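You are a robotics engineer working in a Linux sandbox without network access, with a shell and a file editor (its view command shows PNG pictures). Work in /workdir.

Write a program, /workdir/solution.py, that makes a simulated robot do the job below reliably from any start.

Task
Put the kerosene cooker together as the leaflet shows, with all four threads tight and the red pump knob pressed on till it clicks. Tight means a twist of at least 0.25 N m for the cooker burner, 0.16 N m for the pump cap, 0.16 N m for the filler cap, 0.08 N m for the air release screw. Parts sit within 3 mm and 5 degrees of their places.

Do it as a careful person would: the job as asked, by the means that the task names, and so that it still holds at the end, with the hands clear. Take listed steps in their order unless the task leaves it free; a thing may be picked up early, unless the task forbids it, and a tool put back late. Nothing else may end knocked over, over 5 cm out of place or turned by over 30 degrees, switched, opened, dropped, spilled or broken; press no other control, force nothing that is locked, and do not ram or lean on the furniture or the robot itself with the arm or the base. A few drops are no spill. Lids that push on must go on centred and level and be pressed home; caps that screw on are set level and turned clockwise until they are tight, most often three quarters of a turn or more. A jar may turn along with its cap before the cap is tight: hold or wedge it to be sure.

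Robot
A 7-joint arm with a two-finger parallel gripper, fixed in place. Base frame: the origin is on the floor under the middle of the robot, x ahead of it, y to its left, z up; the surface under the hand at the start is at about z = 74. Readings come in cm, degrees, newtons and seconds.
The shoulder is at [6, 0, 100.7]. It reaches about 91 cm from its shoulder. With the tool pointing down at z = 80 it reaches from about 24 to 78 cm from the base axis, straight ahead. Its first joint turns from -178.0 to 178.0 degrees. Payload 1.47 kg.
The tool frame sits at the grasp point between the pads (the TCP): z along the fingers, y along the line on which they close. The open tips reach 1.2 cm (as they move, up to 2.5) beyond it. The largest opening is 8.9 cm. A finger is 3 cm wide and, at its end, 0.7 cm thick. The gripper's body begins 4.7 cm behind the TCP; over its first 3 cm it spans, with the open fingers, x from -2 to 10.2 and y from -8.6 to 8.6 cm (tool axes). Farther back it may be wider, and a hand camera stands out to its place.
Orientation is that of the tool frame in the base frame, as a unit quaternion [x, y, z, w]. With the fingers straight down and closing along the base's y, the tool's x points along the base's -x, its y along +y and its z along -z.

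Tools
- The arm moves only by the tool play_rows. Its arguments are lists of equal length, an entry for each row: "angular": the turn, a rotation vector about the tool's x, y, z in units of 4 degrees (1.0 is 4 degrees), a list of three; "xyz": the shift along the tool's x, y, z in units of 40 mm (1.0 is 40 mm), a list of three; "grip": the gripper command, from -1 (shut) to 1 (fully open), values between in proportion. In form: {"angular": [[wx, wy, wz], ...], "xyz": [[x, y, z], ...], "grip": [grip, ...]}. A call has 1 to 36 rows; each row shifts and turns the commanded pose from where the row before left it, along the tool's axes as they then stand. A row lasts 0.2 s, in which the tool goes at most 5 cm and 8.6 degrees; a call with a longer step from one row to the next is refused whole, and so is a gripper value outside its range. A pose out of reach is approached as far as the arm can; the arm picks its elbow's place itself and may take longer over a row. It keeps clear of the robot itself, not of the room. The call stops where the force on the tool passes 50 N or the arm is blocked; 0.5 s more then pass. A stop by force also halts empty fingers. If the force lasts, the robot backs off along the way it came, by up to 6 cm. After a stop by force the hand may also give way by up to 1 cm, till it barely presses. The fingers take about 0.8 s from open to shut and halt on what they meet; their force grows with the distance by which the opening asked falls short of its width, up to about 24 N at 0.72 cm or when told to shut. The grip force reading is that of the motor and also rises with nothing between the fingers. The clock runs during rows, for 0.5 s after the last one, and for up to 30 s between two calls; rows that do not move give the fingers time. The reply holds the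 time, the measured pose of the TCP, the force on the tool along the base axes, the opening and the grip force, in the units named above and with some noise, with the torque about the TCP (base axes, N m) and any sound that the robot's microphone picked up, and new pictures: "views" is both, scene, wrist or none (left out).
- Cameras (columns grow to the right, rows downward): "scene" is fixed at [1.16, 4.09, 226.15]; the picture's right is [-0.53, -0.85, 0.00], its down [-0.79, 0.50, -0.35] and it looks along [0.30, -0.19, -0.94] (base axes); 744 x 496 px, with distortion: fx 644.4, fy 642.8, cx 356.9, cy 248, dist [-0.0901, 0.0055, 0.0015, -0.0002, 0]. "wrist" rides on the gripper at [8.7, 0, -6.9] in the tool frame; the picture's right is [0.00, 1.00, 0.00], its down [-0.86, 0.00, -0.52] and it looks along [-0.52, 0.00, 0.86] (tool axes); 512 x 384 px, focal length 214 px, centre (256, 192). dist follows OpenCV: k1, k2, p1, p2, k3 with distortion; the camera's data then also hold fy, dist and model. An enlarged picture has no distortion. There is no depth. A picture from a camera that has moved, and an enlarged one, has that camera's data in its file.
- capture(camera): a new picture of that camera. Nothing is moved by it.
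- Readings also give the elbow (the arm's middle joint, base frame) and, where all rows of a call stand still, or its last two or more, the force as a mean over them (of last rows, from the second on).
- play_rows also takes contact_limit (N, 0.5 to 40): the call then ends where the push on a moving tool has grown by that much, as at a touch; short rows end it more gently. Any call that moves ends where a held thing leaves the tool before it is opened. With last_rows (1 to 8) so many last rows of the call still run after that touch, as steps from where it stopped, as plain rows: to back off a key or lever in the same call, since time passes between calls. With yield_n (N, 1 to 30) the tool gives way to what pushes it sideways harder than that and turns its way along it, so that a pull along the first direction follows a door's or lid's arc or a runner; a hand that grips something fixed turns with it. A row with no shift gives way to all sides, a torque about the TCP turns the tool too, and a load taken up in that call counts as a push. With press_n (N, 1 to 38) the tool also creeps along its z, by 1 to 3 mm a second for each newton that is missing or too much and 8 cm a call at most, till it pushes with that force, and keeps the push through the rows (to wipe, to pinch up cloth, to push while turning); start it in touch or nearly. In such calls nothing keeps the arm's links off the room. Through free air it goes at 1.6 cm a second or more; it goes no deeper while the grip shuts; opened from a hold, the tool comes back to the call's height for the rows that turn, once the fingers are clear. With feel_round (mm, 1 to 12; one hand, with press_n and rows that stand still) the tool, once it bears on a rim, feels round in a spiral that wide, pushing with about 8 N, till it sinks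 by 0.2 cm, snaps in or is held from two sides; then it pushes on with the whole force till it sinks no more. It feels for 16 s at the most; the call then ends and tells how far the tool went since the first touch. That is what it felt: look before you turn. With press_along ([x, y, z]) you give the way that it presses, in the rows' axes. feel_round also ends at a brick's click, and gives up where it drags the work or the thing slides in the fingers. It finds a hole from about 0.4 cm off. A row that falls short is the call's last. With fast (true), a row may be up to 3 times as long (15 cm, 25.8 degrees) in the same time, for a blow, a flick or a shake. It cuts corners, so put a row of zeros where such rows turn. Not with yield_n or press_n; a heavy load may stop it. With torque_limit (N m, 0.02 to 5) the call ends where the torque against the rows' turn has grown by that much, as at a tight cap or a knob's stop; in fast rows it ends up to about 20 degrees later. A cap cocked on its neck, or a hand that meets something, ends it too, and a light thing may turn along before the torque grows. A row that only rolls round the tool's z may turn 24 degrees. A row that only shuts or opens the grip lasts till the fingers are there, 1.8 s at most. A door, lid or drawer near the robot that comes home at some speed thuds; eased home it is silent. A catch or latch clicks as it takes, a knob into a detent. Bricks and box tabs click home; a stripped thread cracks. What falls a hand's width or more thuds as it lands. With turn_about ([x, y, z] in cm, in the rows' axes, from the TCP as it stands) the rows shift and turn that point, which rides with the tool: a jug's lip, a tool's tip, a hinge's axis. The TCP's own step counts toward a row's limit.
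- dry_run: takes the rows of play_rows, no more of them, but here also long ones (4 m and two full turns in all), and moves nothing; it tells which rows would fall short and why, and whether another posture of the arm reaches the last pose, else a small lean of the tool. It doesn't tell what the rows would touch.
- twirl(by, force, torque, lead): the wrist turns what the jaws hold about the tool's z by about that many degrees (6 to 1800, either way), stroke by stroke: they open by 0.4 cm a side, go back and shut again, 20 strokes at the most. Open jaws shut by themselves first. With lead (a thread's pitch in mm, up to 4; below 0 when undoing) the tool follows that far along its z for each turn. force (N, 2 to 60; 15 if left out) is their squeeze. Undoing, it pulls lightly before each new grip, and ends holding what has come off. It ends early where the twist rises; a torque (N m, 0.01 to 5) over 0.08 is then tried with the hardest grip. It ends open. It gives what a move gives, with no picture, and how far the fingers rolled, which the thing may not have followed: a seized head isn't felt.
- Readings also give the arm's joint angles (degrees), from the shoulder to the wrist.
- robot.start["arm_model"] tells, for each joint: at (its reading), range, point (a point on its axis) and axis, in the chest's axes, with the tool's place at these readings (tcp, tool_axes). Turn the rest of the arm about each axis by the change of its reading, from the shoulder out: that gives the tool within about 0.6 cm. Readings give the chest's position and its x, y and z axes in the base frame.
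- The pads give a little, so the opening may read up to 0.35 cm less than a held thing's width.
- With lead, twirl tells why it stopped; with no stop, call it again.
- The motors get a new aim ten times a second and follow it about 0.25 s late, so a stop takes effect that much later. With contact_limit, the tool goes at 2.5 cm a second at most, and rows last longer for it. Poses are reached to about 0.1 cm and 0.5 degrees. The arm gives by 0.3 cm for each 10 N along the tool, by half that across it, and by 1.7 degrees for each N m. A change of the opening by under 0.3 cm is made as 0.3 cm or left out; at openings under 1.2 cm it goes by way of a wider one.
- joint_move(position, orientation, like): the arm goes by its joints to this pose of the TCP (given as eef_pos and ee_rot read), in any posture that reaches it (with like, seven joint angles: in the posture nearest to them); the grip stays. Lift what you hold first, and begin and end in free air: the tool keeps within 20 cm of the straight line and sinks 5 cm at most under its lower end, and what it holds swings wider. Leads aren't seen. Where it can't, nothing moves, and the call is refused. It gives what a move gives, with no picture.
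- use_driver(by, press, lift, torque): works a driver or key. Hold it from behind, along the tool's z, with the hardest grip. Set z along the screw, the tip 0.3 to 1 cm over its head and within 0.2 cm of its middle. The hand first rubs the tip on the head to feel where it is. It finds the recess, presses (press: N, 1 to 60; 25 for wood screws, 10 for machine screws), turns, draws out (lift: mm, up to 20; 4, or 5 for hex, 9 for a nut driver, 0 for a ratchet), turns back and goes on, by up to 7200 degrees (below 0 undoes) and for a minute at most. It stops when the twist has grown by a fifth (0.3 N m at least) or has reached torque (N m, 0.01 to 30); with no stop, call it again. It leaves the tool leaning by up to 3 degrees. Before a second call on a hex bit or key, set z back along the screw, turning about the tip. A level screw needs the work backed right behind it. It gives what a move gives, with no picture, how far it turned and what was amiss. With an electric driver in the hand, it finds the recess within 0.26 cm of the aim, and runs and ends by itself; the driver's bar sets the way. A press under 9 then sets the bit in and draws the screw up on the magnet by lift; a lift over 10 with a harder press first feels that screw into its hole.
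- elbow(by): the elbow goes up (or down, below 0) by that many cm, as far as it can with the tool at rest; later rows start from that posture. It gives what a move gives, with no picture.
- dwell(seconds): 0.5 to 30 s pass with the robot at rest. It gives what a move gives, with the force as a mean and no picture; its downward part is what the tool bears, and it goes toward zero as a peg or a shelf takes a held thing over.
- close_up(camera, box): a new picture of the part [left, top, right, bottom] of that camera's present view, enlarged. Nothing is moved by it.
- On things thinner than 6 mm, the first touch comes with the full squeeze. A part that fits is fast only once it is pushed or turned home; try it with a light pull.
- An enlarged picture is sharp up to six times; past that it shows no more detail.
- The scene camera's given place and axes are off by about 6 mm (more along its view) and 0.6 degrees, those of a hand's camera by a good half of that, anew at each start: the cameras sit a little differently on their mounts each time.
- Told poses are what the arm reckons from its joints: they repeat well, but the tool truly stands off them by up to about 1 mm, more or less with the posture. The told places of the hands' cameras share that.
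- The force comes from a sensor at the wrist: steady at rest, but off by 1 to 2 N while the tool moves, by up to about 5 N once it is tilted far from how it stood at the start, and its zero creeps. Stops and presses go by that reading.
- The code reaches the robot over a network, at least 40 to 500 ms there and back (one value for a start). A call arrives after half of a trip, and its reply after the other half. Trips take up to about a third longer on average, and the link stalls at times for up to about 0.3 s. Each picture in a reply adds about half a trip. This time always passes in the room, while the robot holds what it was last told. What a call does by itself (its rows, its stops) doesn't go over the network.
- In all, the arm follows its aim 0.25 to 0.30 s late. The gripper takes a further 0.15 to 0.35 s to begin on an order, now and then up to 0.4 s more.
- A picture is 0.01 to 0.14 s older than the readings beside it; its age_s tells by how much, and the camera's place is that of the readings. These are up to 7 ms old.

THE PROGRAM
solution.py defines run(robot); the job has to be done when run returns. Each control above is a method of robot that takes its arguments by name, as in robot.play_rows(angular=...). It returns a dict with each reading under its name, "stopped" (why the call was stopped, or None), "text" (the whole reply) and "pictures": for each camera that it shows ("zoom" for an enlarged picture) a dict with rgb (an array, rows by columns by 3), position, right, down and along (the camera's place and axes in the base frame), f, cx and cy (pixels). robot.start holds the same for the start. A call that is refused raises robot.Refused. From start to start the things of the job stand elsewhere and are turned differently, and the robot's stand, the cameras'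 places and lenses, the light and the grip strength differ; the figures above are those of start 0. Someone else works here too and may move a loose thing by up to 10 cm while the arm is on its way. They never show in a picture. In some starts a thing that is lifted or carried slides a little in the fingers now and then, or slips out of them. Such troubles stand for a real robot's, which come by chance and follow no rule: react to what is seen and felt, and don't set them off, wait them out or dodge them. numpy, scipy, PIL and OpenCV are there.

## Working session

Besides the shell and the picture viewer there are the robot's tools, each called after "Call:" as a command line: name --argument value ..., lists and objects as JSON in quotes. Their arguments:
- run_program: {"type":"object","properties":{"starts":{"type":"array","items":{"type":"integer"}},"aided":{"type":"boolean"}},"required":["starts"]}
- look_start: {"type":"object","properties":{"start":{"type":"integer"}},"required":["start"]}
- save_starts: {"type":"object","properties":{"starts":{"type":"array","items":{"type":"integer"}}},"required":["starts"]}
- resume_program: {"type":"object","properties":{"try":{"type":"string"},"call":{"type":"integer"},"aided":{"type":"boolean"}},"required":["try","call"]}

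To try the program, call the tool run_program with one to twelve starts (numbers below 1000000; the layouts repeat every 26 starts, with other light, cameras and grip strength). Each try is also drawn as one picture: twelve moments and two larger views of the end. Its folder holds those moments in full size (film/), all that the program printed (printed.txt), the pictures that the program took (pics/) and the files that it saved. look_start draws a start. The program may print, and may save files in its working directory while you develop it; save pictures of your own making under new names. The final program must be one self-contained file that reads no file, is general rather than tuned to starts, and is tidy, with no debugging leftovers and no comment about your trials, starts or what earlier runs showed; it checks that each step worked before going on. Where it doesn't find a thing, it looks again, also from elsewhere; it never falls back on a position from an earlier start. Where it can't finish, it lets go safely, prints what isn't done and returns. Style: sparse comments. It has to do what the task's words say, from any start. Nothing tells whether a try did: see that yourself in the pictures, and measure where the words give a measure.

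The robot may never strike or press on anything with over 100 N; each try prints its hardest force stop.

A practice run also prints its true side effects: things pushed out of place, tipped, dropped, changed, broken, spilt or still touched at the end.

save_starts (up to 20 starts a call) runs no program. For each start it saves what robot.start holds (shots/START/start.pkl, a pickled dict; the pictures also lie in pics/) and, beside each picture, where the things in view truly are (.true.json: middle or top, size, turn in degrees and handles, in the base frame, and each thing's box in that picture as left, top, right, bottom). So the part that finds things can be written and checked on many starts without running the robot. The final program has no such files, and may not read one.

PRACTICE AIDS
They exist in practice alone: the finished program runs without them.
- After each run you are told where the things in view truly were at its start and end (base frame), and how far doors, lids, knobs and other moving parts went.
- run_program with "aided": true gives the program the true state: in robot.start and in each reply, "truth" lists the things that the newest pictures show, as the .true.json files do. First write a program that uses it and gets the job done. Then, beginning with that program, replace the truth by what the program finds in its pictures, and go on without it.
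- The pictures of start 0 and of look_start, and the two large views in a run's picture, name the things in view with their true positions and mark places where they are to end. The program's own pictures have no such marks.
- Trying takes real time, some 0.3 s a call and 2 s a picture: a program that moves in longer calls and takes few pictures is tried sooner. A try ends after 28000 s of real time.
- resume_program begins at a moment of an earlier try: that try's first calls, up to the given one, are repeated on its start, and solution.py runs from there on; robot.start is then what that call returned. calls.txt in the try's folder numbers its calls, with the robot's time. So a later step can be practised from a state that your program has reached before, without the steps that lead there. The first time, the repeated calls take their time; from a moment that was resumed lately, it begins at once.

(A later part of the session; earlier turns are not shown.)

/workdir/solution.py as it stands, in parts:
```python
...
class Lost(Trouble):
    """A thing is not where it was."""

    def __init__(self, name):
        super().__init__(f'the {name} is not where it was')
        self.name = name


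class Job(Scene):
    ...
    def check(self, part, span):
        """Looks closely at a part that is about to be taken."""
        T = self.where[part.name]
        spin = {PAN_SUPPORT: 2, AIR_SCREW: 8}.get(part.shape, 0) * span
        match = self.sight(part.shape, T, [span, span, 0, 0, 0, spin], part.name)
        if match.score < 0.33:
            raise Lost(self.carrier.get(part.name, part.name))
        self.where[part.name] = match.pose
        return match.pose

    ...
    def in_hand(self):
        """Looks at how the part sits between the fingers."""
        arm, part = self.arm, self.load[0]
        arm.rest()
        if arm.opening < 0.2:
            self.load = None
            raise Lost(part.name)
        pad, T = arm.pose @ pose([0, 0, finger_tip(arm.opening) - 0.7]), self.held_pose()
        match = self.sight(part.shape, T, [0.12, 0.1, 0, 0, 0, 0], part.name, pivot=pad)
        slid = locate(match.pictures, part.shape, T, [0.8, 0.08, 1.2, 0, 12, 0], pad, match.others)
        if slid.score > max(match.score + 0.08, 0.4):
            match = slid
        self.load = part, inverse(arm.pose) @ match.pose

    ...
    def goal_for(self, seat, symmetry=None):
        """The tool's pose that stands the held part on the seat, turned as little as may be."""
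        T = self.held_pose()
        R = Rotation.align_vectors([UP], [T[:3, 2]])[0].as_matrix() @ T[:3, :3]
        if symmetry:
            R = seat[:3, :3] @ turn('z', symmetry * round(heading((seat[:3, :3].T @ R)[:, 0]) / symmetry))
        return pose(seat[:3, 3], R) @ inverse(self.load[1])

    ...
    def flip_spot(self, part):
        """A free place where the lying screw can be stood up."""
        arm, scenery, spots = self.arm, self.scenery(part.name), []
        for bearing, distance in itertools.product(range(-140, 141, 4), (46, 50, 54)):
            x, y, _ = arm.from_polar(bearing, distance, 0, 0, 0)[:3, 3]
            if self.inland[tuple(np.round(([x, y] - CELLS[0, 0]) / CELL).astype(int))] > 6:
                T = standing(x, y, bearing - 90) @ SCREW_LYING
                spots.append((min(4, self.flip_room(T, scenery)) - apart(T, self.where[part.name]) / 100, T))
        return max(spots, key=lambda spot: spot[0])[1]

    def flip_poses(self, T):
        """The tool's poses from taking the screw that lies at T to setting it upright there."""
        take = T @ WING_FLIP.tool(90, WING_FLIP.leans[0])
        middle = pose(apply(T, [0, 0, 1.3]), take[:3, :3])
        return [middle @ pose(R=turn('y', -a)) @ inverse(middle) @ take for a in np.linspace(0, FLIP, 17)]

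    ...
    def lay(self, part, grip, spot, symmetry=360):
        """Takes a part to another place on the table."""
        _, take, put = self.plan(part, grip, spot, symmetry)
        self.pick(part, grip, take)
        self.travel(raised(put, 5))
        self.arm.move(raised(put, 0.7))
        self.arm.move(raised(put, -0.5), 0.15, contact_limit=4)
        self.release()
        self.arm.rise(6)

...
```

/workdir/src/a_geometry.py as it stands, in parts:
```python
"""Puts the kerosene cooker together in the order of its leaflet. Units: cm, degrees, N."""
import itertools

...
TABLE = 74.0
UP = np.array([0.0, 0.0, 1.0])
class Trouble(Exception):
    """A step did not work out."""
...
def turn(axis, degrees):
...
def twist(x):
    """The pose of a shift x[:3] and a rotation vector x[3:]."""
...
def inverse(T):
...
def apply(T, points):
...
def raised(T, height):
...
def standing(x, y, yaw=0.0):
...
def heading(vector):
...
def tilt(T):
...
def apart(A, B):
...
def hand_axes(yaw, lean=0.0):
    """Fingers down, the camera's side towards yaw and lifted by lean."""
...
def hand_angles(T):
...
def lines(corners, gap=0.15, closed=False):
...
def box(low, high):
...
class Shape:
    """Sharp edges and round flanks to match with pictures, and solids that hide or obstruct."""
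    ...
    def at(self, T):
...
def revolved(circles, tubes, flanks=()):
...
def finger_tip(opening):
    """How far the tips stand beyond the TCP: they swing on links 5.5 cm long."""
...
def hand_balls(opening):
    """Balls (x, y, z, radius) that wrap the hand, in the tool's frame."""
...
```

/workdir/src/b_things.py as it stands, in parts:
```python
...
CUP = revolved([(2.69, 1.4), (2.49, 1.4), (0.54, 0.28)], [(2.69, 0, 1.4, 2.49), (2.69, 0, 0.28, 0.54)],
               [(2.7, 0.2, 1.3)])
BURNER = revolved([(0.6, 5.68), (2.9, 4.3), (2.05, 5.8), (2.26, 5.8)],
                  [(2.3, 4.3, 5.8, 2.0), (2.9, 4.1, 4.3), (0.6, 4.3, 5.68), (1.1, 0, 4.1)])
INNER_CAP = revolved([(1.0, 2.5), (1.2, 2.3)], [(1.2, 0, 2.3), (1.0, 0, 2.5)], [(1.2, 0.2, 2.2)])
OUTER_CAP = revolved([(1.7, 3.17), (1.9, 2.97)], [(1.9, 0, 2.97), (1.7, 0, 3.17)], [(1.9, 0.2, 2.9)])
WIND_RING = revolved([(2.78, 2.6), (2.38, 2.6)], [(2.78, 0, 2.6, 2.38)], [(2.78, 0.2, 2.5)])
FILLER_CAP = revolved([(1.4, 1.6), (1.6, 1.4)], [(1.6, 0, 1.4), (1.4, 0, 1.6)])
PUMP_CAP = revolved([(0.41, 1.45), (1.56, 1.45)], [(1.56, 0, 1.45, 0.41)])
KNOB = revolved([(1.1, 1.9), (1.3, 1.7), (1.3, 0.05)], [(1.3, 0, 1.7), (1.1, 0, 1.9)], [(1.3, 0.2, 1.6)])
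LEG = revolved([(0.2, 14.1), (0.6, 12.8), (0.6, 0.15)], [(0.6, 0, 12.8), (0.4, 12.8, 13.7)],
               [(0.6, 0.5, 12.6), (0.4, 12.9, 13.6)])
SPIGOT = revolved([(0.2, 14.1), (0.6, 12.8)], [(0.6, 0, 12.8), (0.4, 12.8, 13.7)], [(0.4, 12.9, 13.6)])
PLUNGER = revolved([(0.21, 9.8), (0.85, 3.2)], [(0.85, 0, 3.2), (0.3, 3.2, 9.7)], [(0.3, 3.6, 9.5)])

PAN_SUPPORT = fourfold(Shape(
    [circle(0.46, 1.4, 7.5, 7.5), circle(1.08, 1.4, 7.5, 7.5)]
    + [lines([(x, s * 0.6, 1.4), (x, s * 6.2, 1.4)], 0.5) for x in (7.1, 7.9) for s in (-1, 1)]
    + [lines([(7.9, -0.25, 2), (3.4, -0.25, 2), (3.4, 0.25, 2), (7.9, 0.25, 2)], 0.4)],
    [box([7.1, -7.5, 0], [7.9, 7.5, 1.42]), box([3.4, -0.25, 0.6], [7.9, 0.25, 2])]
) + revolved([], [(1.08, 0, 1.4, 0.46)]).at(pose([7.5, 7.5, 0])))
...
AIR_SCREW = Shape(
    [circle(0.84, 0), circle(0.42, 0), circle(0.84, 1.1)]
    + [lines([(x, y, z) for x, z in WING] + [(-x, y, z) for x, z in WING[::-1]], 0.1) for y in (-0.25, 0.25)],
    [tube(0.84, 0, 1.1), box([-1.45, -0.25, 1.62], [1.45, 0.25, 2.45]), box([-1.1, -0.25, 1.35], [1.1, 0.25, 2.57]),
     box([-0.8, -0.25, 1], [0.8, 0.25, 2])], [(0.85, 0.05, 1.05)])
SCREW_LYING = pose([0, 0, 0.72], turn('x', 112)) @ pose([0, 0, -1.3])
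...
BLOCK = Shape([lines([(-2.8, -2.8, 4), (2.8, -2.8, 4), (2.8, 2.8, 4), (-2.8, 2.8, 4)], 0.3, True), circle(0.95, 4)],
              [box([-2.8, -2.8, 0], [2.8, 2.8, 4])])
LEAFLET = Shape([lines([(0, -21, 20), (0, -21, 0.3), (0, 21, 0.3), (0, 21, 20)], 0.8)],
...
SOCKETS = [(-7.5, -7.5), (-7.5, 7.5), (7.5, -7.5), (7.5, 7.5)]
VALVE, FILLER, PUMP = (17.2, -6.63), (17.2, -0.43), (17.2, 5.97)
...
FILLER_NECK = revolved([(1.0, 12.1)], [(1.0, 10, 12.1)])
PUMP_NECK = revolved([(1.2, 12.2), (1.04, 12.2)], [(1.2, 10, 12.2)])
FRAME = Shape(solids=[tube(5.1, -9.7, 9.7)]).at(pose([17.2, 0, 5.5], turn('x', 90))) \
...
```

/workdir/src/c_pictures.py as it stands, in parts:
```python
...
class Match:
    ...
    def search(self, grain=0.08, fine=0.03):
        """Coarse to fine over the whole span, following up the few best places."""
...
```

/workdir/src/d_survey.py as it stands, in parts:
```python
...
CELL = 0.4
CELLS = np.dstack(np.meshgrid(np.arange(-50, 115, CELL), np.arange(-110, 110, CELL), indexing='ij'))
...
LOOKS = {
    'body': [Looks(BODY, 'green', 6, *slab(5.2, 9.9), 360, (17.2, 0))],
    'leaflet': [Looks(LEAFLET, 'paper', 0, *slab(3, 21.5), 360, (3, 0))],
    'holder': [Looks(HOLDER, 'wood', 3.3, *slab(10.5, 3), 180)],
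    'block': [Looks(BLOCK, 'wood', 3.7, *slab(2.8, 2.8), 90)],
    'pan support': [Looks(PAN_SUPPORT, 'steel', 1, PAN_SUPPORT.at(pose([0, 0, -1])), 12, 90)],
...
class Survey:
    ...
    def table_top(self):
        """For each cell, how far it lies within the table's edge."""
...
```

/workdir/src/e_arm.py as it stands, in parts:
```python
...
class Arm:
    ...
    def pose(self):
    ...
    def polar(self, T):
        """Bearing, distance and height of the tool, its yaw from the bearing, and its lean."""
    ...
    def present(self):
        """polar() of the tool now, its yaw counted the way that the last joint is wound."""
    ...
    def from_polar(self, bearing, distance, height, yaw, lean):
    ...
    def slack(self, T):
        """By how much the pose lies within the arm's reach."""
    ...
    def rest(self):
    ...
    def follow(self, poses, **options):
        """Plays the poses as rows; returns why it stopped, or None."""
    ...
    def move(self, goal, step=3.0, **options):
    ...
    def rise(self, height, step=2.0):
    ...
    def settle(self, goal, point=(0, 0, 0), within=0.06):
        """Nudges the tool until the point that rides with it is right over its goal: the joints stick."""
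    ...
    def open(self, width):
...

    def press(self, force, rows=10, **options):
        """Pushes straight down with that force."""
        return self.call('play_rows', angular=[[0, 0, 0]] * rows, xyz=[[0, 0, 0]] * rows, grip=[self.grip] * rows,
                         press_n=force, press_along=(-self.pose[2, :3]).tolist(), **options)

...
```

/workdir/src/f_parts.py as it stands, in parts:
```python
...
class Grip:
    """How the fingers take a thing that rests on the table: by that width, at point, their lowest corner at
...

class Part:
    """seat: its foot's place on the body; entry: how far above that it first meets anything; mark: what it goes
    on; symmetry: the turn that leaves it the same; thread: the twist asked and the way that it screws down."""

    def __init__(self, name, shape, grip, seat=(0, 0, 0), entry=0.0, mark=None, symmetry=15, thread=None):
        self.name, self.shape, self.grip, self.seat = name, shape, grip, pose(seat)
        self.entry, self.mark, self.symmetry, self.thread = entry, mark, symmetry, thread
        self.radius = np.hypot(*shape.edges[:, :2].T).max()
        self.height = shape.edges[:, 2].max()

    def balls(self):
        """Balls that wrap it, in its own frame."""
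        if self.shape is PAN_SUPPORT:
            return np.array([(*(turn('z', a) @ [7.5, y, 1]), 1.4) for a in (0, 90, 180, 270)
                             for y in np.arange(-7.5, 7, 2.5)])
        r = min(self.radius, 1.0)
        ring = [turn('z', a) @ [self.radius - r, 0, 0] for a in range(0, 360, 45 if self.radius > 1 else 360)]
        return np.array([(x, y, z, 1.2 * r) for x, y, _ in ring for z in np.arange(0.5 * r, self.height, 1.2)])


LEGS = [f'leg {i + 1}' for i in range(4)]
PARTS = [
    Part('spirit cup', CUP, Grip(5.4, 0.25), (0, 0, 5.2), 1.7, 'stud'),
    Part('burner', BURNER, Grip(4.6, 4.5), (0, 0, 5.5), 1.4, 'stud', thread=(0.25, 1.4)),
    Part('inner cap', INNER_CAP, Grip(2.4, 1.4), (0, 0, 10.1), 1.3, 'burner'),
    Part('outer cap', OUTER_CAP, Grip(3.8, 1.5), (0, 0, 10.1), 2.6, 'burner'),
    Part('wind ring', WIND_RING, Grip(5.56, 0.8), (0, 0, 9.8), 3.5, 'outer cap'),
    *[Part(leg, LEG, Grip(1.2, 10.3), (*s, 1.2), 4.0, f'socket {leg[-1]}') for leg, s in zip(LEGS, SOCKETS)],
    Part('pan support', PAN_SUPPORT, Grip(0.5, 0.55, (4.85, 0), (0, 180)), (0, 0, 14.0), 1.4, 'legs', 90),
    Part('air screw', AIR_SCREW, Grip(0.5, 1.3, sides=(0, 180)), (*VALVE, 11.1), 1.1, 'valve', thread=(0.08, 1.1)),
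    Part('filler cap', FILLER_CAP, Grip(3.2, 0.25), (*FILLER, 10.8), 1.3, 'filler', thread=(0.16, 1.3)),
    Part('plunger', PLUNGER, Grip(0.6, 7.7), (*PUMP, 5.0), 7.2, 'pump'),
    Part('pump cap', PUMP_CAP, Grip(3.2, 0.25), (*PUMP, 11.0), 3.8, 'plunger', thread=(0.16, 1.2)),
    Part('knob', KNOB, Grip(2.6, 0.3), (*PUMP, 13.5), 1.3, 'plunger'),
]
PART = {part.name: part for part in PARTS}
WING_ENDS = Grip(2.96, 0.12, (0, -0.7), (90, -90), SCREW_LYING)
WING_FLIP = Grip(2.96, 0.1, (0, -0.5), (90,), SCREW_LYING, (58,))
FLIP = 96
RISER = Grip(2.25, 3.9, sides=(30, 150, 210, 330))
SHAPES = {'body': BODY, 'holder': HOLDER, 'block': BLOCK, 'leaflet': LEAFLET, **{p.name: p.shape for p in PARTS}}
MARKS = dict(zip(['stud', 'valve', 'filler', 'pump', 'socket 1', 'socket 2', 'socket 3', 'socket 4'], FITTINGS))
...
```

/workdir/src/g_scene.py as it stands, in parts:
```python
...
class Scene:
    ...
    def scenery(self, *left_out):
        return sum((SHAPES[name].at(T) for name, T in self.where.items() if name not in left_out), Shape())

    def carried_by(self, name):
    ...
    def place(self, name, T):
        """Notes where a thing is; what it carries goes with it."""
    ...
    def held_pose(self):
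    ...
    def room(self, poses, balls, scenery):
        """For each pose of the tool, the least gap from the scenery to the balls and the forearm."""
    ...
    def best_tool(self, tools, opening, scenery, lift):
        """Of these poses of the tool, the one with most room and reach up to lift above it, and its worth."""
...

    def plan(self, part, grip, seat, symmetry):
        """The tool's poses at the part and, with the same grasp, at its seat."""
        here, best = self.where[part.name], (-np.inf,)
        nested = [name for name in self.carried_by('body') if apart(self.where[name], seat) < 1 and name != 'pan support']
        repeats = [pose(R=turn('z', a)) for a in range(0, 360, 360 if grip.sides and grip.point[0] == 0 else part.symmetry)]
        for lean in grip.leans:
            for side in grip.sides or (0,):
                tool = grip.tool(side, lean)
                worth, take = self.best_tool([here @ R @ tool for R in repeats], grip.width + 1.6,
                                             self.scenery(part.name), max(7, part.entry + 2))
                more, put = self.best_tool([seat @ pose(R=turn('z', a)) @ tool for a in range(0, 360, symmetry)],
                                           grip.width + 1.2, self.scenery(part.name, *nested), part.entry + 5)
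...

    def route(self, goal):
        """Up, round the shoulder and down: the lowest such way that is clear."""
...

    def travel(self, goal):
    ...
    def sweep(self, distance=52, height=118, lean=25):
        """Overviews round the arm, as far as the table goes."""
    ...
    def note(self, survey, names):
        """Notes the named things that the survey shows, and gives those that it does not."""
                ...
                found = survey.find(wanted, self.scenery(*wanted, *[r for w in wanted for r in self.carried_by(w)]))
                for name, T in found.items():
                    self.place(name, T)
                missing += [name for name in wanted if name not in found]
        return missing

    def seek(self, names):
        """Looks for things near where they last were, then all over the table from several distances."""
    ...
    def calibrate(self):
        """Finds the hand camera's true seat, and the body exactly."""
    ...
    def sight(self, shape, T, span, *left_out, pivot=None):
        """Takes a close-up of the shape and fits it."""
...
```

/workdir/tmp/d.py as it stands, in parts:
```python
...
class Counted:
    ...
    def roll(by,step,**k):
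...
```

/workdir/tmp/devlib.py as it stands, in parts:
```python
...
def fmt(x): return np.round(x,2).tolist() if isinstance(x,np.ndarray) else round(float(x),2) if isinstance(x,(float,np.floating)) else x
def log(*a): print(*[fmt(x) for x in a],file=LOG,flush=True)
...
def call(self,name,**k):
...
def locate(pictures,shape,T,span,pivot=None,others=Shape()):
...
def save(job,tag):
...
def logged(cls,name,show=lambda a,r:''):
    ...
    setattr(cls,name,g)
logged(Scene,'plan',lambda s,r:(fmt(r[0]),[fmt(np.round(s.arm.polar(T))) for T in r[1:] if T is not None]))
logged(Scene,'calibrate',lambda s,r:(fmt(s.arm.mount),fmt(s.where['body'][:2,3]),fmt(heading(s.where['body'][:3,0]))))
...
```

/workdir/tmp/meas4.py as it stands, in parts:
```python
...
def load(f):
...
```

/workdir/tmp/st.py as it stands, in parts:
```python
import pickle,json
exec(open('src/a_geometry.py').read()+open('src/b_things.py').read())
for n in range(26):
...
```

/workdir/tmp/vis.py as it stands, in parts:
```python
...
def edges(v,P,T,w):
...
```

```bash
cd /workdir
python3 - <<'EOF'
import re
def sub(f,a,b):
    s=open(f).read(); assert a in s,(f,a); open(f,'w').write(s.replace(a,b))
f='src/b_things.py'
sub(f,"PLUNGER = revolved([(0.21, 9.8), (0.85, 3.2)], [(0.85, 0, 3.2), (0.3, 3.2, 9.7)], [(0.3, 3.6, 9.5)])",
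"PLUNGER = revolved([(0.22, 9.8), (0.85, 3.2)], [(0.85, 0, 3.2), (0.34, 3.2, 9.6)], [(0.34, 3.6, 9.5)])")
sub(f,"              [box([-2.8, -2.8, 0], [2.8, 2.8, 4])])","              [box([-2.8, -2.8, 0], [2.8, 2.8, 3.75])])")
sub(f,"[(1.2, 10, 12.2)])","[(1.2, 10, 12.2, 1.04)])")
s=open('src/f_parts.py').read()
a=s.index('class Part:'); b=s.index('    def balls')
s=s[:a]+'''class Thread:
    """The twist that is asked, how far it screws down and its pitch, and the grip and stroke that turn it."""

    def __init__(self, twist, depth, pitch, grip=None, stroke=240):
        self.twist, self.depth, self.pitch, self.grip, self.stroke = twist, depth, pitch, grip, stroke


class Part:
    """seat: its foot's place on the body; entry: how far above that it first meets anything; marks: what it
    passes on its way down; symmetry: the turn that leaves it the same; snap: how far it has to be pressed."""

    def __init__(self, name, shape, grip, seat, entry, marks, symmetry=15, thread=None, snap=0.0):
        self.name, self.shape, self.grip, self.seat = name, shape, grip, pose(seat)
        self.entry, self.marks, self.symmetry, self.thread, self.snap = entry, marks, symmetry, thread, snap
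        self.loose = thread.depth if thread else snap
        self.radius = np.hypot(*shape.edges[:, :2].T).max()
        self.height = shape.edges[:, 2].max()

'''+s[b:]
a=s.index('PARTS = ['); b=s.index('PART = {')
s=s[:a]+'''PARTS = [
    Part('spirit cup', CUP, Grip(5.4, 0.25), (0, 0, 5.2), 1.7, ['stud']),
    Part('burner', BURNER, Grip(4.6, 4.5), (0, 0, 5.5), 1.4, ['stud'], thread=Thread(0.25, 0.6, 0.15)),
    Part('inner cap', INNER_CAP, Grip(2.4, 1.4), (0, 0, 10.1), 1.3, ['burner']),
    Part('outer cap', OUTER_CAP, Grip(3.8, 1.5), (0, 0, 10.1), 2.6, ['burner']),
    Part('wind ring', WIND_RING, Grip(5.56, 0.8), (0, 0, 9.8), 3.5, ['burner']),
    *[Part(leg, LEG, Grip(1.2, 10.3), (*s, 1.2), 4.0, [f'socket {leg[-1]}']) for leg, s in zip(LEGS, SOCKETS)],
    Part('pan support', PAN_SUPPORT, Grip(0.5, 0.55, (4.85, 0), (0, 180)), (0, 0, 14.0), 1.4, LEGS, 90),
    Part('air screw', AIR_SCREW, Grip(2.96, 1.2, sides=(90, -90)), (*VALVE, 11.2), 1.0, ['valve'],
         thread=Thread(0.08, 0.6, 0.1, Grip(0.5, 1.3), 180)),
    Part('filler cap', FILLER_CAP, Grip(3.2, 0.25), (*FILLER, 11.1), 1.0, ['filler'], thread=Thread(0.16, 0.3, 0.1)),
    Part('plunger', PLUNGER, Grip(0.68, 7.7), (*PUMP, 6.0), 6.2, ['pump']),
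    Part('pump cap', PUMP_CAP, Grip(3.2, 0.25), (*PUMP, 11.2), 4.6, ['plunger', 'pump'], thread=Thread(0.16, 0.3, 0.1)),
    Part('knob', KNOB, Grip(2.6, 0.3), (*PUMP, 14.75), 1.1, ['plunger'], snap=0.2),
]
'''+s[b:]
open('src/f_parts.py','w').write(s)

f='src/e_arm.py'
sub(f,"    def press(self, force",'''    def roll(self, degrees, step, lead=0.0, **options):
        """Turns about the tool's z, clockwise from above, and sinks by lead."""
        n = int(np.ceil(abs(degrees) / step))
        return self.call('play_rows', angular=[[0, 0, degrees / n / 4]] * n, xyz=[[0, 0, lead / n / 4]] * n,
                         grip=[self.grip] * n, **options)['stopped']

    def press(self, force''')

f='src/g_scene.py'
sub(f,"""        return sum((SHAPES[name].at(T) for name, T in self.where.items() if name not in left_out), Shape())
""","""        places = {**self.where, self.load[0].name: self.held_pose()} if self.load else self.where
        return sum((SHAPES[name].at(T) for name, T in places.items() if name not in left_out), Shape())
""")
s=open(f).read()
a=s.index('    def plan('); b=s.index('    def route(')
s=s[:a]+'''    def plan_put(self, part, tool, opening, seat, symmetry):
        """The best pose of the tool that stands the part on the seat, and its worth."""
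        nested = [name for name in self.carried_by('body') if apart(self.where[name], seat) < 1 and name != 'pan support']
        return self.best_tool([seat @ pose(R=turn('z', a)) @ tool for a in range(0, 360, symmetry)],
                              opening + 1.2, self.scenery(part.name, *nested), part.entry + 5)

    def plan(self, part, grip, seat, symmetry):
        """The tool's pose at the part from which it is best brought to the seat."""
        here, best = self.where[part.name], (-np.inf, None)
        repeats = [pose(R=turn('z', a)) for a in range(0, 360, 360 if grip.sides and grip.point[0] == 0 else part.symmetry)]
        for lean in grip.leans:
            for side in grip.sides or (0,):
                tool = grip.tool(side, lean)
                worth, take = self.best_tool([here @ R @ tool for R in repeats], grip.width + 1.6,
                                             self.scenery(part.name), max(7, part.entry + 2))
                worth += self.plan_put(part, tool, grip.width, seat, symmetry)[0] - abs(lean) / 12
                if worth > best[0]:
                    best = worth, take
            if best[0] > 6:
                break
        if best[1] is None:
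            raise Trouble(f'the {part.name} is out of reach')
        return best[1]

'''+s[b:]
s=s.replace('''                for name, T in found.items():
                    self.place(name, T)
''','''                for name, T in found.items():
                    if name == 'holder' and name in self.where and T[:3, 0] @ self.where[name][:3, 0] < 0:
                        T = T @ pose(R=turn('z', 180))
                    self.place(name, T)
''')
open(f,'w').write(s)
EOF
cat > src/h_job.py <<'EOF'


# ---------------------------------------------------------------- the job

class Lost(Trouble):
    """A thing is not where it was."""

    def __init__(self, name):
        super().__init__(f'the {name} is not where it was')
        self.name = name


class Job(Scene):
    def prepare(self):
        survey = self.sweep()
        if self.note(survey, ['body']):
            self.seek(['body'])
        self.calibrate()
        for picture, _ in survey.views:
            picture.camera = picture.told @ twist(self.arm.mount)
        self.inland = survey.table_top()
        missing = [name for name in self.note(survey, list(LOOKS)[1:]) if name != 'leaflet']
        if missing:
            self.seek(missing)
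        self.draw_near()

    def draw_near(self):
        """Slides the body a little towards the arm if an upright hand would not reach the tank's threads."""
        arm, body = self.arm, self.where['body']
        bearing, far = max((arm.polar(body @ pose([*s, 0]))[:2] for s in (VALVE, PUMP)), key=lambda p: p[1])
        if far < 68.5:
            return
        others = self.scenery('body')
        rim = apply(body, lines([(-8.6, -8.6, 0.5), (22.3, -9.7, 0.5), (22.3, 9.7, 0.5), (-8.6, 8.6, 0.5)], 1, True)[:, :3])
        shift = max((turn('z', bearing + aside) @ [-min(far - 66.5, 3.8), 0, 0] for aside in (0, 15, -15, 30, -30)),
                    key=lambda s: round(min(others.distance(rim + s).min(), 0.5), 1))
        _, take = self.best_tool([body @ RISER.tool(side, 0) for side in RISER.sides], 4, others, 7)
        arm.open(RISER.width + 1.6)
        self.travel(raised(take, 7))
        take = pose([*self.find_mark('stud') - body[:2, 3], 0]) @ take
        self.close_on(take, RISER.width, 'body')
        arm.move(pose(shift) @ take, 0.2)
        arm.open(RISER.width + 1.6)
        self.place('body', arm.pose @ inverse(take) @ self.where['body'])
        arm.rise(6)

    # ---- taking hold and letting go

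    def check(self, part, span):
        """Looks closely at a part that is about to be taken."""
        T = self.where[part.name]
        spin = {PAN_SUPPORT: 2, AIR_SCREW: 8}.get(part.shape, 0) * span
        match = self.sight(part.shape, T, [span, span, 0, 0, 0, spin], part.name)
        if match.score < 0.38:
            raise Lost(self.carrier.get(part.name, part.name))
        self.where[part.name] = match.pose
        return match.pose

    def close_on(self, take, width, name):
        arm = self.arm
        arm.settle(take)
        arm.move(take, 0.3, contact_limit=6)
        if arm.pose[2, 3] > take[2, 3] + 0.3:
            raise Lost(name)
        arm.open(0)
        if abs(arm.opening - width) > 0.4:
            arm.open(max(width, arm.opening) + 1.6)
            raise Lost(name)

    def pick(self, part, grip, take):
        arm = self.arm
        tool = inverse(self.where[part.name]) @ take
        clear = apply(self.where[part.name], part.shape.edges[:, :3])[:, 2].max() - (take @ [0, 0, 2.5, 1])[2]
        arm.open(grip.width + 1.6)
        self.travel(raised(take, max(7, clear + 2)))
        arm.move(raised(self.check(part, 1.2) @ tool, clear + 1))
        self.close_on(self.check(part, 0.4) @ tool, grip.width, self.carrier.get(part.name, part.name))
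        self.load = part, inverse(arm.pose) @ self.where[part.name]
        self.carrier.pop(part.name, None)
        arm.rise(5, 1.0)
        self.in_hand()

    def still_held(self):
        self.arm.rest()
        if self.arm.opening < 0.2:
            part = self.load[0]
            self.where[part.name], self.load = self.held_pose(), None
            raise Lost(part.name)

    def in_hand(self):
        """Looks at how the part sits between the fingers."""
        arm, part = self.arm, self.load[0]
        self.still_held()
        pad, T = arm.pose @ pose([0, 0, finger_tip(arm.opening) - 0.7]), self.held_pose()
        match = self.sight(part.shape, T, [0.12, 0.1, 0, 0, 0, 0], part.name, pivot=pad)
        slid = locate(match.pictures, part.shape, T, [0.8, 0.08, 1.2, 0, 12, 0], pad, match.others)
        if slid.score > max(match.score + 0.08, 0.4):
            match = slid
        self.load = part, inverse(arm.pose) @ match.pose

    def release(self):
        part = self.load[0]
        self.where[part.name], self.load = self.held_pose(), None
        self.arm.open(self.arm.opening + 1.2)

    # ---- setting parts in their places

    def find_mark(self, mark):
        """Where a fitting of the body, or a part on it, truly stands."""
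        if mark in MARKS:
            shape, (x, y, _) = MARKS[mark]
            T, owner = self.where['body'] @ pose([x, y, 0]), 'body'
        else:
            shape, T, owner = SPIGOT if mark in LEGS else SHAPES[mark], self.where[mark], mark
        match = self.sight(shape, T, [1, 1, 0, 0, 0, 0], owner)
        if match.score < 0.38:
            raise Lost('body')
        if owner in ('body', 'burner'):
            self.place('body', pose(match.pose[:3, 3] - T[:3, 3]) @ self.where['body'])
        return match.pose[:2, 3]

    def aim(self, part):
        """Looks at what the part goes on, and gives its seat as each of those marks places it."""
        if part.marks is not LEGS:
            spots = [self.find_mark(mark) for mark in part.marks]
            seat = self.where['body'] @ part.seat
            return [pose([*spot, seat[2, 3]], seat[:3, :3]) for spot in spots]
        pairs = []
        for leg in LEGS:
            with contextlib.suppress(Lost):
                pairs.append(((self.where['body'] @ PART[leg].seat)[:2, 3], self.find_mark(leg)))
        if len(pairs) < 2:
            raise Lost('body')
        was, now = np.array(pairs).transpose(1, 0, 2)
        angle = np.angle(np.vdot((was - was.mean(0)) @ [1, 1j], (now - now.mean(0)) @ [1, 1j]), True)
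        return [pose([*now.mean(0), 0], turn('z', angle)) @ pose([*-was.mean(0), 0]) @ self.where['body'] @ part.seat]

    def goal_for(self, seat):
        """The tool's pose that stands the held part on the seat, turned as little as may be."""
        T = self.held_pose()
        R = Rotation.align_vectors([UP], [T[:3, 2]])[0].as_matrix() @ T[:3, :3]
        if self.load[0].shape is PAN_SUPPORT:
            R = seat[:3, :3] @ turn('z', 90 * round(heading((seat[:3, :3].T @ R)[:, 0]) / 90))
        return pose(seat[:3, 3], R) @ inverse(self.load[1])

    def put_on(self, part):
        """Lowers the held part on to its seat, and lets go once it has sunk as far as it should."""
        arm = self.arm
        _, put = self.plan_put(part, inverse(self.load[1]), arm.opening, self.where['body'] @ part.seat, part.symmetry)
        if put is None:
            raise Trouble(f'the seat of the {part.name} is out of reach')
        above = raised(put, part.entry + np.clip(2.2 + 1.6 * part.radius, 4.5, 7))
        self.travel(above)
        for attempt in range(3):
            self.in_hand()
            seats = self.aim(part)
            goals = [raised(self.goal_for(seat), part.loose) for seat in seats]
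            for goal, height in zip(goals, (part.entry - part.loose + 0.6, 1.5)):
                if goal is goals[0]:
                    arm.move(raised(goal, height))
                elif arm.move(raised(goals[0], height), 0.15, contact_limit=5):
                    break
                arm.settle(goal, self.load[1][:3, 3])
            else:
                arm.move(raised(arm.pose, goal[2, 3] - 0.6 - arm.pose[2, 3]), 0.15, contact_limit=5)
            self.still_held()
            if attempt and arm.pose[2, 3] - goal[2, 3] > 0.25:
                arm.press(8, feel_round=3)
                self.still_held()
            if -0.4 < arm.pose[2, 3] - goal[2, 3] < 0.25:
                self.release()
                self.where[part.name] = pose(raised(seats[-1], part.loose)[:3, 3],
                                             turn('z', heading(self.where[part.name][:3, 0])))
                self.carrier[part.name] = 'body'
                return
            arm.rise(above[2, 3] - arm.pose[2, 3], 0.7)
        raise Lost('body')

    def tighten(self, part):
        """Turns it clockwise, stroke by stroke, until the wrist feels more than the twist asked."""
        arm, thread, T = self.arm, part.thread, self.where[part.name]
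        grip, wide, enough = thread.grip or part.grip, part.grip.width + 1.2, 1.25 * thread.twist + 0.04
        bearing = arm.polar(T)[0]
        first = (heading(T[:3, 0]) - bearing + 30) % 180 - 30 if thread.grip else thread.stroke / 2
        start = pose(T[:3, 3]) @ grip.tool(bearing + first, 0)
        arm.open(wide)
        arm.move(raised(pose(T[:3, 3]) @ grip.tool(hand_angles(arm.pose)[0], 0), 0), 0.3)
        arm.roll(arm.present()[3] - first, 24)
        arm.settle(start)
        for _ in range(int(1.5 * 360 * thread.depth / thread.pitch / thread.stroke) + 3):
            zero = arm.state['moment'][2]
            arm.open(0)
            if abs(arm.opening - grip.width) > 0.4:
                break
            stroke = arm.present()[3] + thread.stroke / 2
            if arm.roll(stroke, 15, thread.pitch * stroke / 360, torque_limit=enough):
                for _ in range(6):
                    arm.roll(1.5, 0.5)
                    if arm.state['moment'][2] - zero > enough:
                        yaw = hand_angles(arm.pose)[0]
                        arm.open(wide)
                        self.where[part.name] = pose(raised(T, -thread.depth)[:3, 3], turn('z', yaw))
                        return
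            arm.open(wide)
            arm.roll(arm.present()[3] - thread.stroke / 2 if not thread.grip else -180, 24)
        arm.open(wide)
        raise Lost(part.name)

    def press_home(self, part):
        """Presses on its top with the shut fingers until it clicks."""
        arm, T = self.arm, self.where[part.name]
        top = pose(T[:3, 3] + (part.height + finger_tip(0)) * UP, hand_axes(hand_angles(arm.pose)[0]))
        arm.rise(top[2, 3] + 1 - arm.pose[2, 3], 1.0)
        arm.open(0)
        arm.move(raised(top, 0.8))
        arm.settle(top)
        arm.move(raised(top, -0.6), 0.15, contact_limit=4)
        for force in (20, 30, 38):
            if re.search('heard:.*(snap|click)', arm.press(force)['text']):
                arm.rise(1.5, 0.3)
                arm.open(part.grip.width + 1.2)
                self.where[part.name] = raised(T, -part.snap)
                return
        raise Trouble(f'the {part.name} did not click')

    def confirm(self, part):
        """Draws back, and looks whether the part sits in its place."""
        self.arm.rise(6)
        spin = {PAN_SUPPORT: 1.5, AIR_SCREW: 8}.get(part.shape, 0)
        match = self.sight(part.shape, self.where[part.name], [0.6, 0.6, 0, 0, 0, spin], part.name)
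        if match.score < 0.38 or np.hypot(*match.x[:2]) > 0.4:
            raise Lost(part.name)

    # ---- the air screw lies on its side

    def flip_spot(self, part):
        """A free place where the lying screw can be stood up."""
        arm, scenery, spots = self.arm, self.scenery(part.name), []
        for bearing, distance in itertools.product(range(-140, 141, 4), (46, 50, 54)):
            x, y, _ = arm.from_polar(bearing, distance, 0, 0, 0)[:3, 3]
            if self.inland[tuple(np.round(([x, y] - CELLS[0, 0]) / CELL).astype(int))] > 6:
                T = standing(x, y, bearing - 90) @ SCREW_LYING
                spots.append((min(4, self.flip_room(T, scenery)) - apart(T, self.where[part.name]) / 100, T))
        return max(spots, key=lambda spot: spot[0])[1]

    def flip_poses(self, T):
        """The tool's poses from taking the screw that lies at T to setting it upright there."""
        take = T @ WING_FLIP.tool(90, WING_FLIP.leans[0])
        middle = pose(apply(T, [0, 0, 1.3]), take[:3, :3])
        return [middle @ pose(R=turn('y', -a)) @ inverse(middle) @ take for a in np.linspace(0, FLIP, 17)]

    def flip_room(self, T, scenery):
        poses = self.flip_poses(T)
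        poses = [raised(G, h) for G in poses[::4] for h in (0.5, 5)]
        if abs(self.arm.polar(poses[0])[3]) > 12 or min(self.arm.slack(G) for G in poses) < 1:
            return -np.inf
        return self.room(poses, hand_balls(4.6), scenery).min()

    def lay(self, part, grip, spot):
        """Takes a part to another place on the table."""
        self.pick(part, grip, self.plan(part, grip, spot, 360))
        self.travel(raised(spot @ inverse(self.load[1]), 5))
        self.in_hand()
        put = spot @ inverse(self.load[1])
        self.arm.move(raised(put, 0.7))
        self.arm.move(raised(put, -0.5), 0.15, contact_limit=4)
        self.release()
        self.where[part.name] = spot
        self.arm.rise(6)

    def stand_up(self, part):
        arm = self.arm
        if self.flip_room(self.where[part.name], self.scenery(part.name)) < 2:
            self.lay(part, WING_ENDS, self.flip_spot(part))
        self.pick(part, WING_FLIP, self.flip_poses(self.where[part.name])[0])
        poses = [raised(G, 5) for G in self.flip_poses(self.where[part.name])]
        arm.follow(poses)
        arm.move(raised(poses[-1], -3.5))
        arm.move(raised(poses[-1], -5), 0.1, contact_limit=3)
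        foot = self.held_pose()
        self.release()
        arm.rise(6, 1.0)
        self.where[part.name] = standing(foot[0, 3], foot[1, 3], heading(foot[:3, 0]))

    # ---- the steps

    def fit(self, part):
        if not self.load and self.carrier.get(part.name) != 'body':
            if tilt(self.where[part.name]) > 45:
                self.stand_up(part)
            self.pick(part, part.grip, self.plan(part, part.grip, self.where['body'] @ part.seat, part.symmetry))
        if self.load:
            self.put_on(part)
        if part.thread:
            self.tighten(part)
        if part.snap:
            self.press_home(part)
        self.confirm(part)

    def recover(self, part, trouble):
        """Draws back, and looks for what was missed."""
        self.arm.rise(max(0.1, min(8, TABLE + 30 - self.arm.pose[2, 3])), 1.0)
        try:
            if self.load:
                self.still_held()
        except Lost as lost:
            trouble = lost
        if isinstance(trouble, Lost):
            self.carrier.pop(trouble.name, None)
            self.seek([trouble.name])

    def do(self, part):
        trouble = None
        for _ in range(5):
            try:
                if trouble:
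                    self.recover(part, trouble)
                return self.fit(part)
            except Trouble as new:
                print(f'{part.name}: {new}')
                trouble = new
        raise trouble


def run(robot):
    job = Job(Arm(robot))
    job.prepare()
    for part in PARTS:
        job.do(part)
    job.arm.rise(10)
EOF
sed -i 's/^import itertools$/import contextlib\nimport itertools\nimport re/' src/a_geometry.py
python3 - <<'EOF'
s=open('/workdir/tmp/devlib.py').read()
s=s.replace("logged(Scene,'plan',lambda s,r:(fmt(r[0]),[fmt(np.round(s.arm.polar(T))) for T in r[1:] if T is not None]))","logged(Scene,'plan',lambda s,r:fmt(np.round(s.arm.polar(r))))")
s+='''
_do=Job.do
def do(self,part):
    log('==',part.name); _do(self,part); save(self,'done '+part.name)
Job.do=do
_prep=Job.prepare
def prep(self): _prep(self); save(self,'prepared')
Job.prepare=prep
_rec=Job.recover
def rec(self,part,trouble): log('!! TROUBLE',part.name,trouble); save(self,'trouble'); _rec(self,part,trouble)
Job.recover=rec
_run=run
def run(robot):
    try: _run(robot)
    except Exception: log(traceback.format_exc()); print(traceback.format_exc()[-300:])
    log('cpu',time.process_time())
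'''
open('/workdir/tmp/devlib.py','w').write(s)
EOF
./build.sh tmp/devlib.py
```

```text
(no output)
```

Call:
run_program --starts '[53,72,59]'

```text
start 53: the program ran to its end; ended at 1036 s after 693 calls; force stops 0; side effects: ps filler is still touched; picture: runs/018_start53/film.png
truly, at the start (base frame, cm): kerosene cooker body middle [68.4, -3.7, 80.1], turned -72.0 degrees; spirit cup middle [47.8, -4.6, 74.7], turned -156.0 degrees; inner burner cap middle [50.1, 17.2, 75.2], turned 4.0 degrees; outer burner cap middle [84.3, 25.6, 75.6], turned -160.0 degrees; wind ring middle [47.3, 42.5, 75.3], turned -120.0 degrees; cooker leg middle [61.7, 34.5, 81.6], turned -80.0 degrees; cooker leg middle [62.6, 29.2, 81.6], turned -80.0 degrees; cooker leg middle [63.5, 23.9, 81.6], turned -80.0 degrees; cooker leg middle [64.3, 18.7, 81.6], turned -80.0 degrees; pan support middle [68.3, -33.0, 75.0], turned -83.0 degrees; pump plunger middle [48.4, -29.2, 79.5], turned -102.0 degrees; cooker burner middle [47.3, 4.5, 76.9], turned -155.0 degrees; pump cap middle [49.6, -46.9, 74.7], turned 13.0 degrees; pump knob middle [48.2, -12.9, 75.0], turned -160.0 degrees; filler cap middle [70.9, -51.3, 74.8], turned 133.0 degrees; air release screw middle [46.7, -19.0, 74.7], turned -161.0 degrees
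truly, at the end (base frame, cm): kerosene cooker body middle [65.9, -3.4, 80.1], turned -63.0 degrees; spirit cup middle [62.7, 2.6, 79.9], turned -129.0 degrees; outer burner cap middle [62.8, 2.6, 85.7], turned -178.0 degrees; wind ring middle [62.7, 2.6, 85.1], turned -167.0 degrees; cooker leg middle [72.9, -0.6, 82.2], turned -108.0 degrees; cooker leg middle [59.6, -7.5, 82.2], turned -108.0 degrees; cooker leg middle [66.0, 12.7, 82.2], turned -92.0 degrees; cooker leg middle [52.6, 5.8, 82.2], turned -93.0 degrees; pan support middle [62.8, 2.6, 89.0], turned 27.0 degrees; pump plunger middle [48.4, -29.2, 79.5], turned -102.0 degrees; cooker burner middle [62.8, 2.6, 82.4], turned -177.0 degrees; pump cap middle [49.6, -46.9, 74.7], turned 13.0 degrees; filler cap middle [70.2, -12.9, 91.6], turned 161.0 degrees; air release screw middle [64.8, -15.7, 86.5], turned -107.0 degrees; leaflet middle [96.3, -11.4, 87.3], turned -92.0 degrees; wooden plunger holder middle [48.4, -29.2, 76.0], turned -102.0 degrees
spirit cup: the body is not where it was
inner cap: the inner cap is not where it was
inner cap: the inner cap is not where it was
filler cap: the body is not where it was
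filler cap: the body is not where it was
filler cap: the body is not where it was
filler cap: the body is not where it was
filler cap: the body is not where it was
py", line 1195, in put_on
    seats = self.aim(part)
  File "solution.py", line 1164, in aim
    spots = [self.find_mark(mark) for mark in part.marks]
             ~~~~~~~~~~~~~~^^^^^^
  File "solution.py", line 1156, in find_mark
    raise Lost('body')
<run_path>.Lost: the body is not where it was

start 72: the program ran to its end; ended at 678 s after 482 calls; force stops 0; side effects: none; picture: runs/018_start72/film.png
truly, at the start (base frame, cm): kerosene cooker body middle [52.8, 35.2, 80.1], turned 42.0 degrees; spirit cup middle [43.4, 49.6, 74.7], turned -24.0 degrees; inner burner cap middle [33.5, 39.1, 75.2], turned -159.0 degrees; outer burner cap middle [27.1, 33.4, 75.6], turned 67.0 degrees; wind ring middle [24.3, 43.5, 75.3], turned 135.0 degrees; cooker leg middle [20.0, 63.9, 81.6], turned -20.0 degrees; cooker leg middle [25.0, 62.1, 81.6], turned -20.0 degrees; cooker leg middle [30.0, 60.2, 81.6], turned -20.0 degrees; cooker leg middle [35.0, 58.4, 81.6], turned -20.0 degrees; pan support middle [75.3, 22.0, 75.0], turned -106.0 degrees; pump plunger middle [61.0, 11.1, 79.5], turned -19.0 degrees; cooker burner middle [9.0, 53.4, 76.9], turned -7.0 degrees; pump cap middle [87.1, 9.0, 74.7], turned -135.0 degrees; pump knob middle [78.0, -1.8, 75.0], turned 42.0 degrees; filler cap middle [62.1, 1.0, 74.8], turned 136.0 degrees; air release screw middle [70.7, 5.8, 74.7], turned 130.0 degrees
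truly, at the end (base frame, cm): kerosene cooker body middle [50.7, 33.7, 80.1], turned 41.0 degrees; spirit cup middle [45.7, 29.4, 79.9], turned -87.0 degrees; outer burner cap middle [45.7, 29.4, 85.7], turned 49.0 degrees; wind ring middle [45.6, 29.4, 85.1], turned 117.0 degrees; cooker leg middle [20.0, 64.0, 81.6], turned -17.0 degrees; cooker leg middle [56.2, 28.6, 82.2], turned -64.0 degrees; cooker leg middle [35.0, 30.0, 82.2], turned -49.0 degrees; cooker leg middle [44.9, 18.7, 82.2], turned -64.0 degrees; pan support middle [75.3, 22.0, 75.0], turned -106.0 degrees; pump plunger middle [61.0, 11.1, 79.5], turned -19.0 degrees; cooker burner middle [45.6, 29.3, 82.4], turned -78.0 degrees; pump cap middle [87.1, 9.0, 74.7], turned -135.0 degrees; pump knob middle [78.0, -1.8, 75.0], turned 42.0 degrees; filler cap middle [62.1, 1.0, 74.8], turned 136.0 degrees; air release screw middle [70.7, 5.8, 74.7], turned 130.0 degrees; wooden leg holder middle [27.5, 61.1, 75.8], turned -20.0 degrees
spirit cup: stopped on the way (stopped in row 4: the held thing left the tool; the commanded pose is now the measured one)
burner: the burner is not where it was
leg 4: the leg 4 is not where it was
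leg 4: the leg 4 is not where it was
leg 4: the leg 4 is not where it was
leg 4: the leg 4 is not where it was
leg 4: the leg 4 is not where it was
^^^^^^^^^^
  File "solution.py", line 1115, in pick
    arm.move(raised(self.check(part, 1.2) @ tool, clear + 1))
                    ~~~~~~~~~~^^^^^^^^^^^
  File "solution.py", line 1094, in check
    raise Lost(self.carrier.get(part.name, part.name))
<run_path>.Lost: the leg 4 is not where it was

start 59: the program ran to its end; ended at 560 s after 341 calls; force stops 0; side effects: ps cup is still touched; picture: runs/018_start59/film.png
truly, at the start (base frame, cm): kerosene cooker body middle [48.1, 37.3, 80.1], turned -153.0 degrees; spirit cup middle [40.6, 76.7, 74.7], turned -152.0 degrees; inner burner cap middle [48.1, 65.1, 75.2], turned 15.0 degrees; outer burner cap middle [11.8, 55.0, 75.6], turned 84.0 degrees; wind ring middle [25.8, 45.5, 75.3], turned -19.0 degrees; cooker leg middle [20.4, 67.3, 81.6], turned -36.0 degrees; cooker leg middle [24.7, 64.2, 81.6], turned -36.0 degrees; cooker leg middle [29.1, 61.0, 81.6], turned -36.0 degrees; cooker leg middle [33.4, 57.9, 81.6], turned -36.0 degrees; pan support middle [84.9, 10.3, 75.0], turned -122.0 degrees; pump plunger middle [60.4, 11.5, 79.5], turned -54.0 degrees; cooker burner middle [8.2, 62.9, 76.9], turned -161.0 degrees; pump cap middle [69.2, 27.4, 74.7], turned -70.0 degrees; pump knob middle [69.9, 1.6, 75.0], turned -98.0 degrees; filler cap middle [53.9, 16.7, 74.8], turned 48.0 degrees; air release screw middle [61.8, 23.5, 74.7], turned -43.0 degrees
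truly, at the end (base frame, cm): kerosene cooker body middle [48.1, 37.3, 80.1], turned -153.0 degrees; spirit cup middle [54.2, 40.2, 88.0], turned -169.0 degrees; inner burner cap middle [48.1, 65.1, 75.2], turned 15.0 degrees; outer burner cap middle [11.8, 55.0, 75.6], turned 84.0 degrees; wind ring middle [25.8, 45.5, 75.3], turned -19.0 degrees; cooker leg middle [20.4, 67.3, 81.6], turned -36.0 degrees; cooker leg middle [24.7, 64.2, 81.6], turned -36.0 degrees; cooker leg middle [29.1, 61.0, 81.6], turned -36.0 degrees; cooker leg middle [33.4, 57.9, 81.6], turned -36.0 degrees; pan support middle [84.9, 10.3, 75.0], turned -122.0 degrees; pump plunger middle [60.4, 11.5, 79.5], turned -54.0 degrees; cooker burner middle [8.2, 62.9, 76.9], turned -161.0 degrees; pump cap middle [69.2, 27.4, 74.7], turned -70.0 degrees; pump knob middle [69.9, 1.6, 75.0], turned -98.0 degrees; filler cap middle [53.9, 16.7, 74.8], turned 48.0 degrees; air release screw middle [61.8, 23.5, 74.7], turned -43.0 degrees
spirit cup: the body is not where it was
spirit cup: the body is not where it was
spirit cup: the body is not where it was
spirit cup: the body is not where it was
spirit cup: the body is not where it was
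py", line 1195, in put_on
    seats = self.aim(part)
  File "solution.py", line 1164, in aim
    spots = [self.find_mark(mark) for mark in part.marks]
             ~~~~~~~~~~~~~~^^^^^^
  File "solution.py", line 1156, in find_mark
    raise Lost('body')
<run_path>.Lost: the body is not where it was
```

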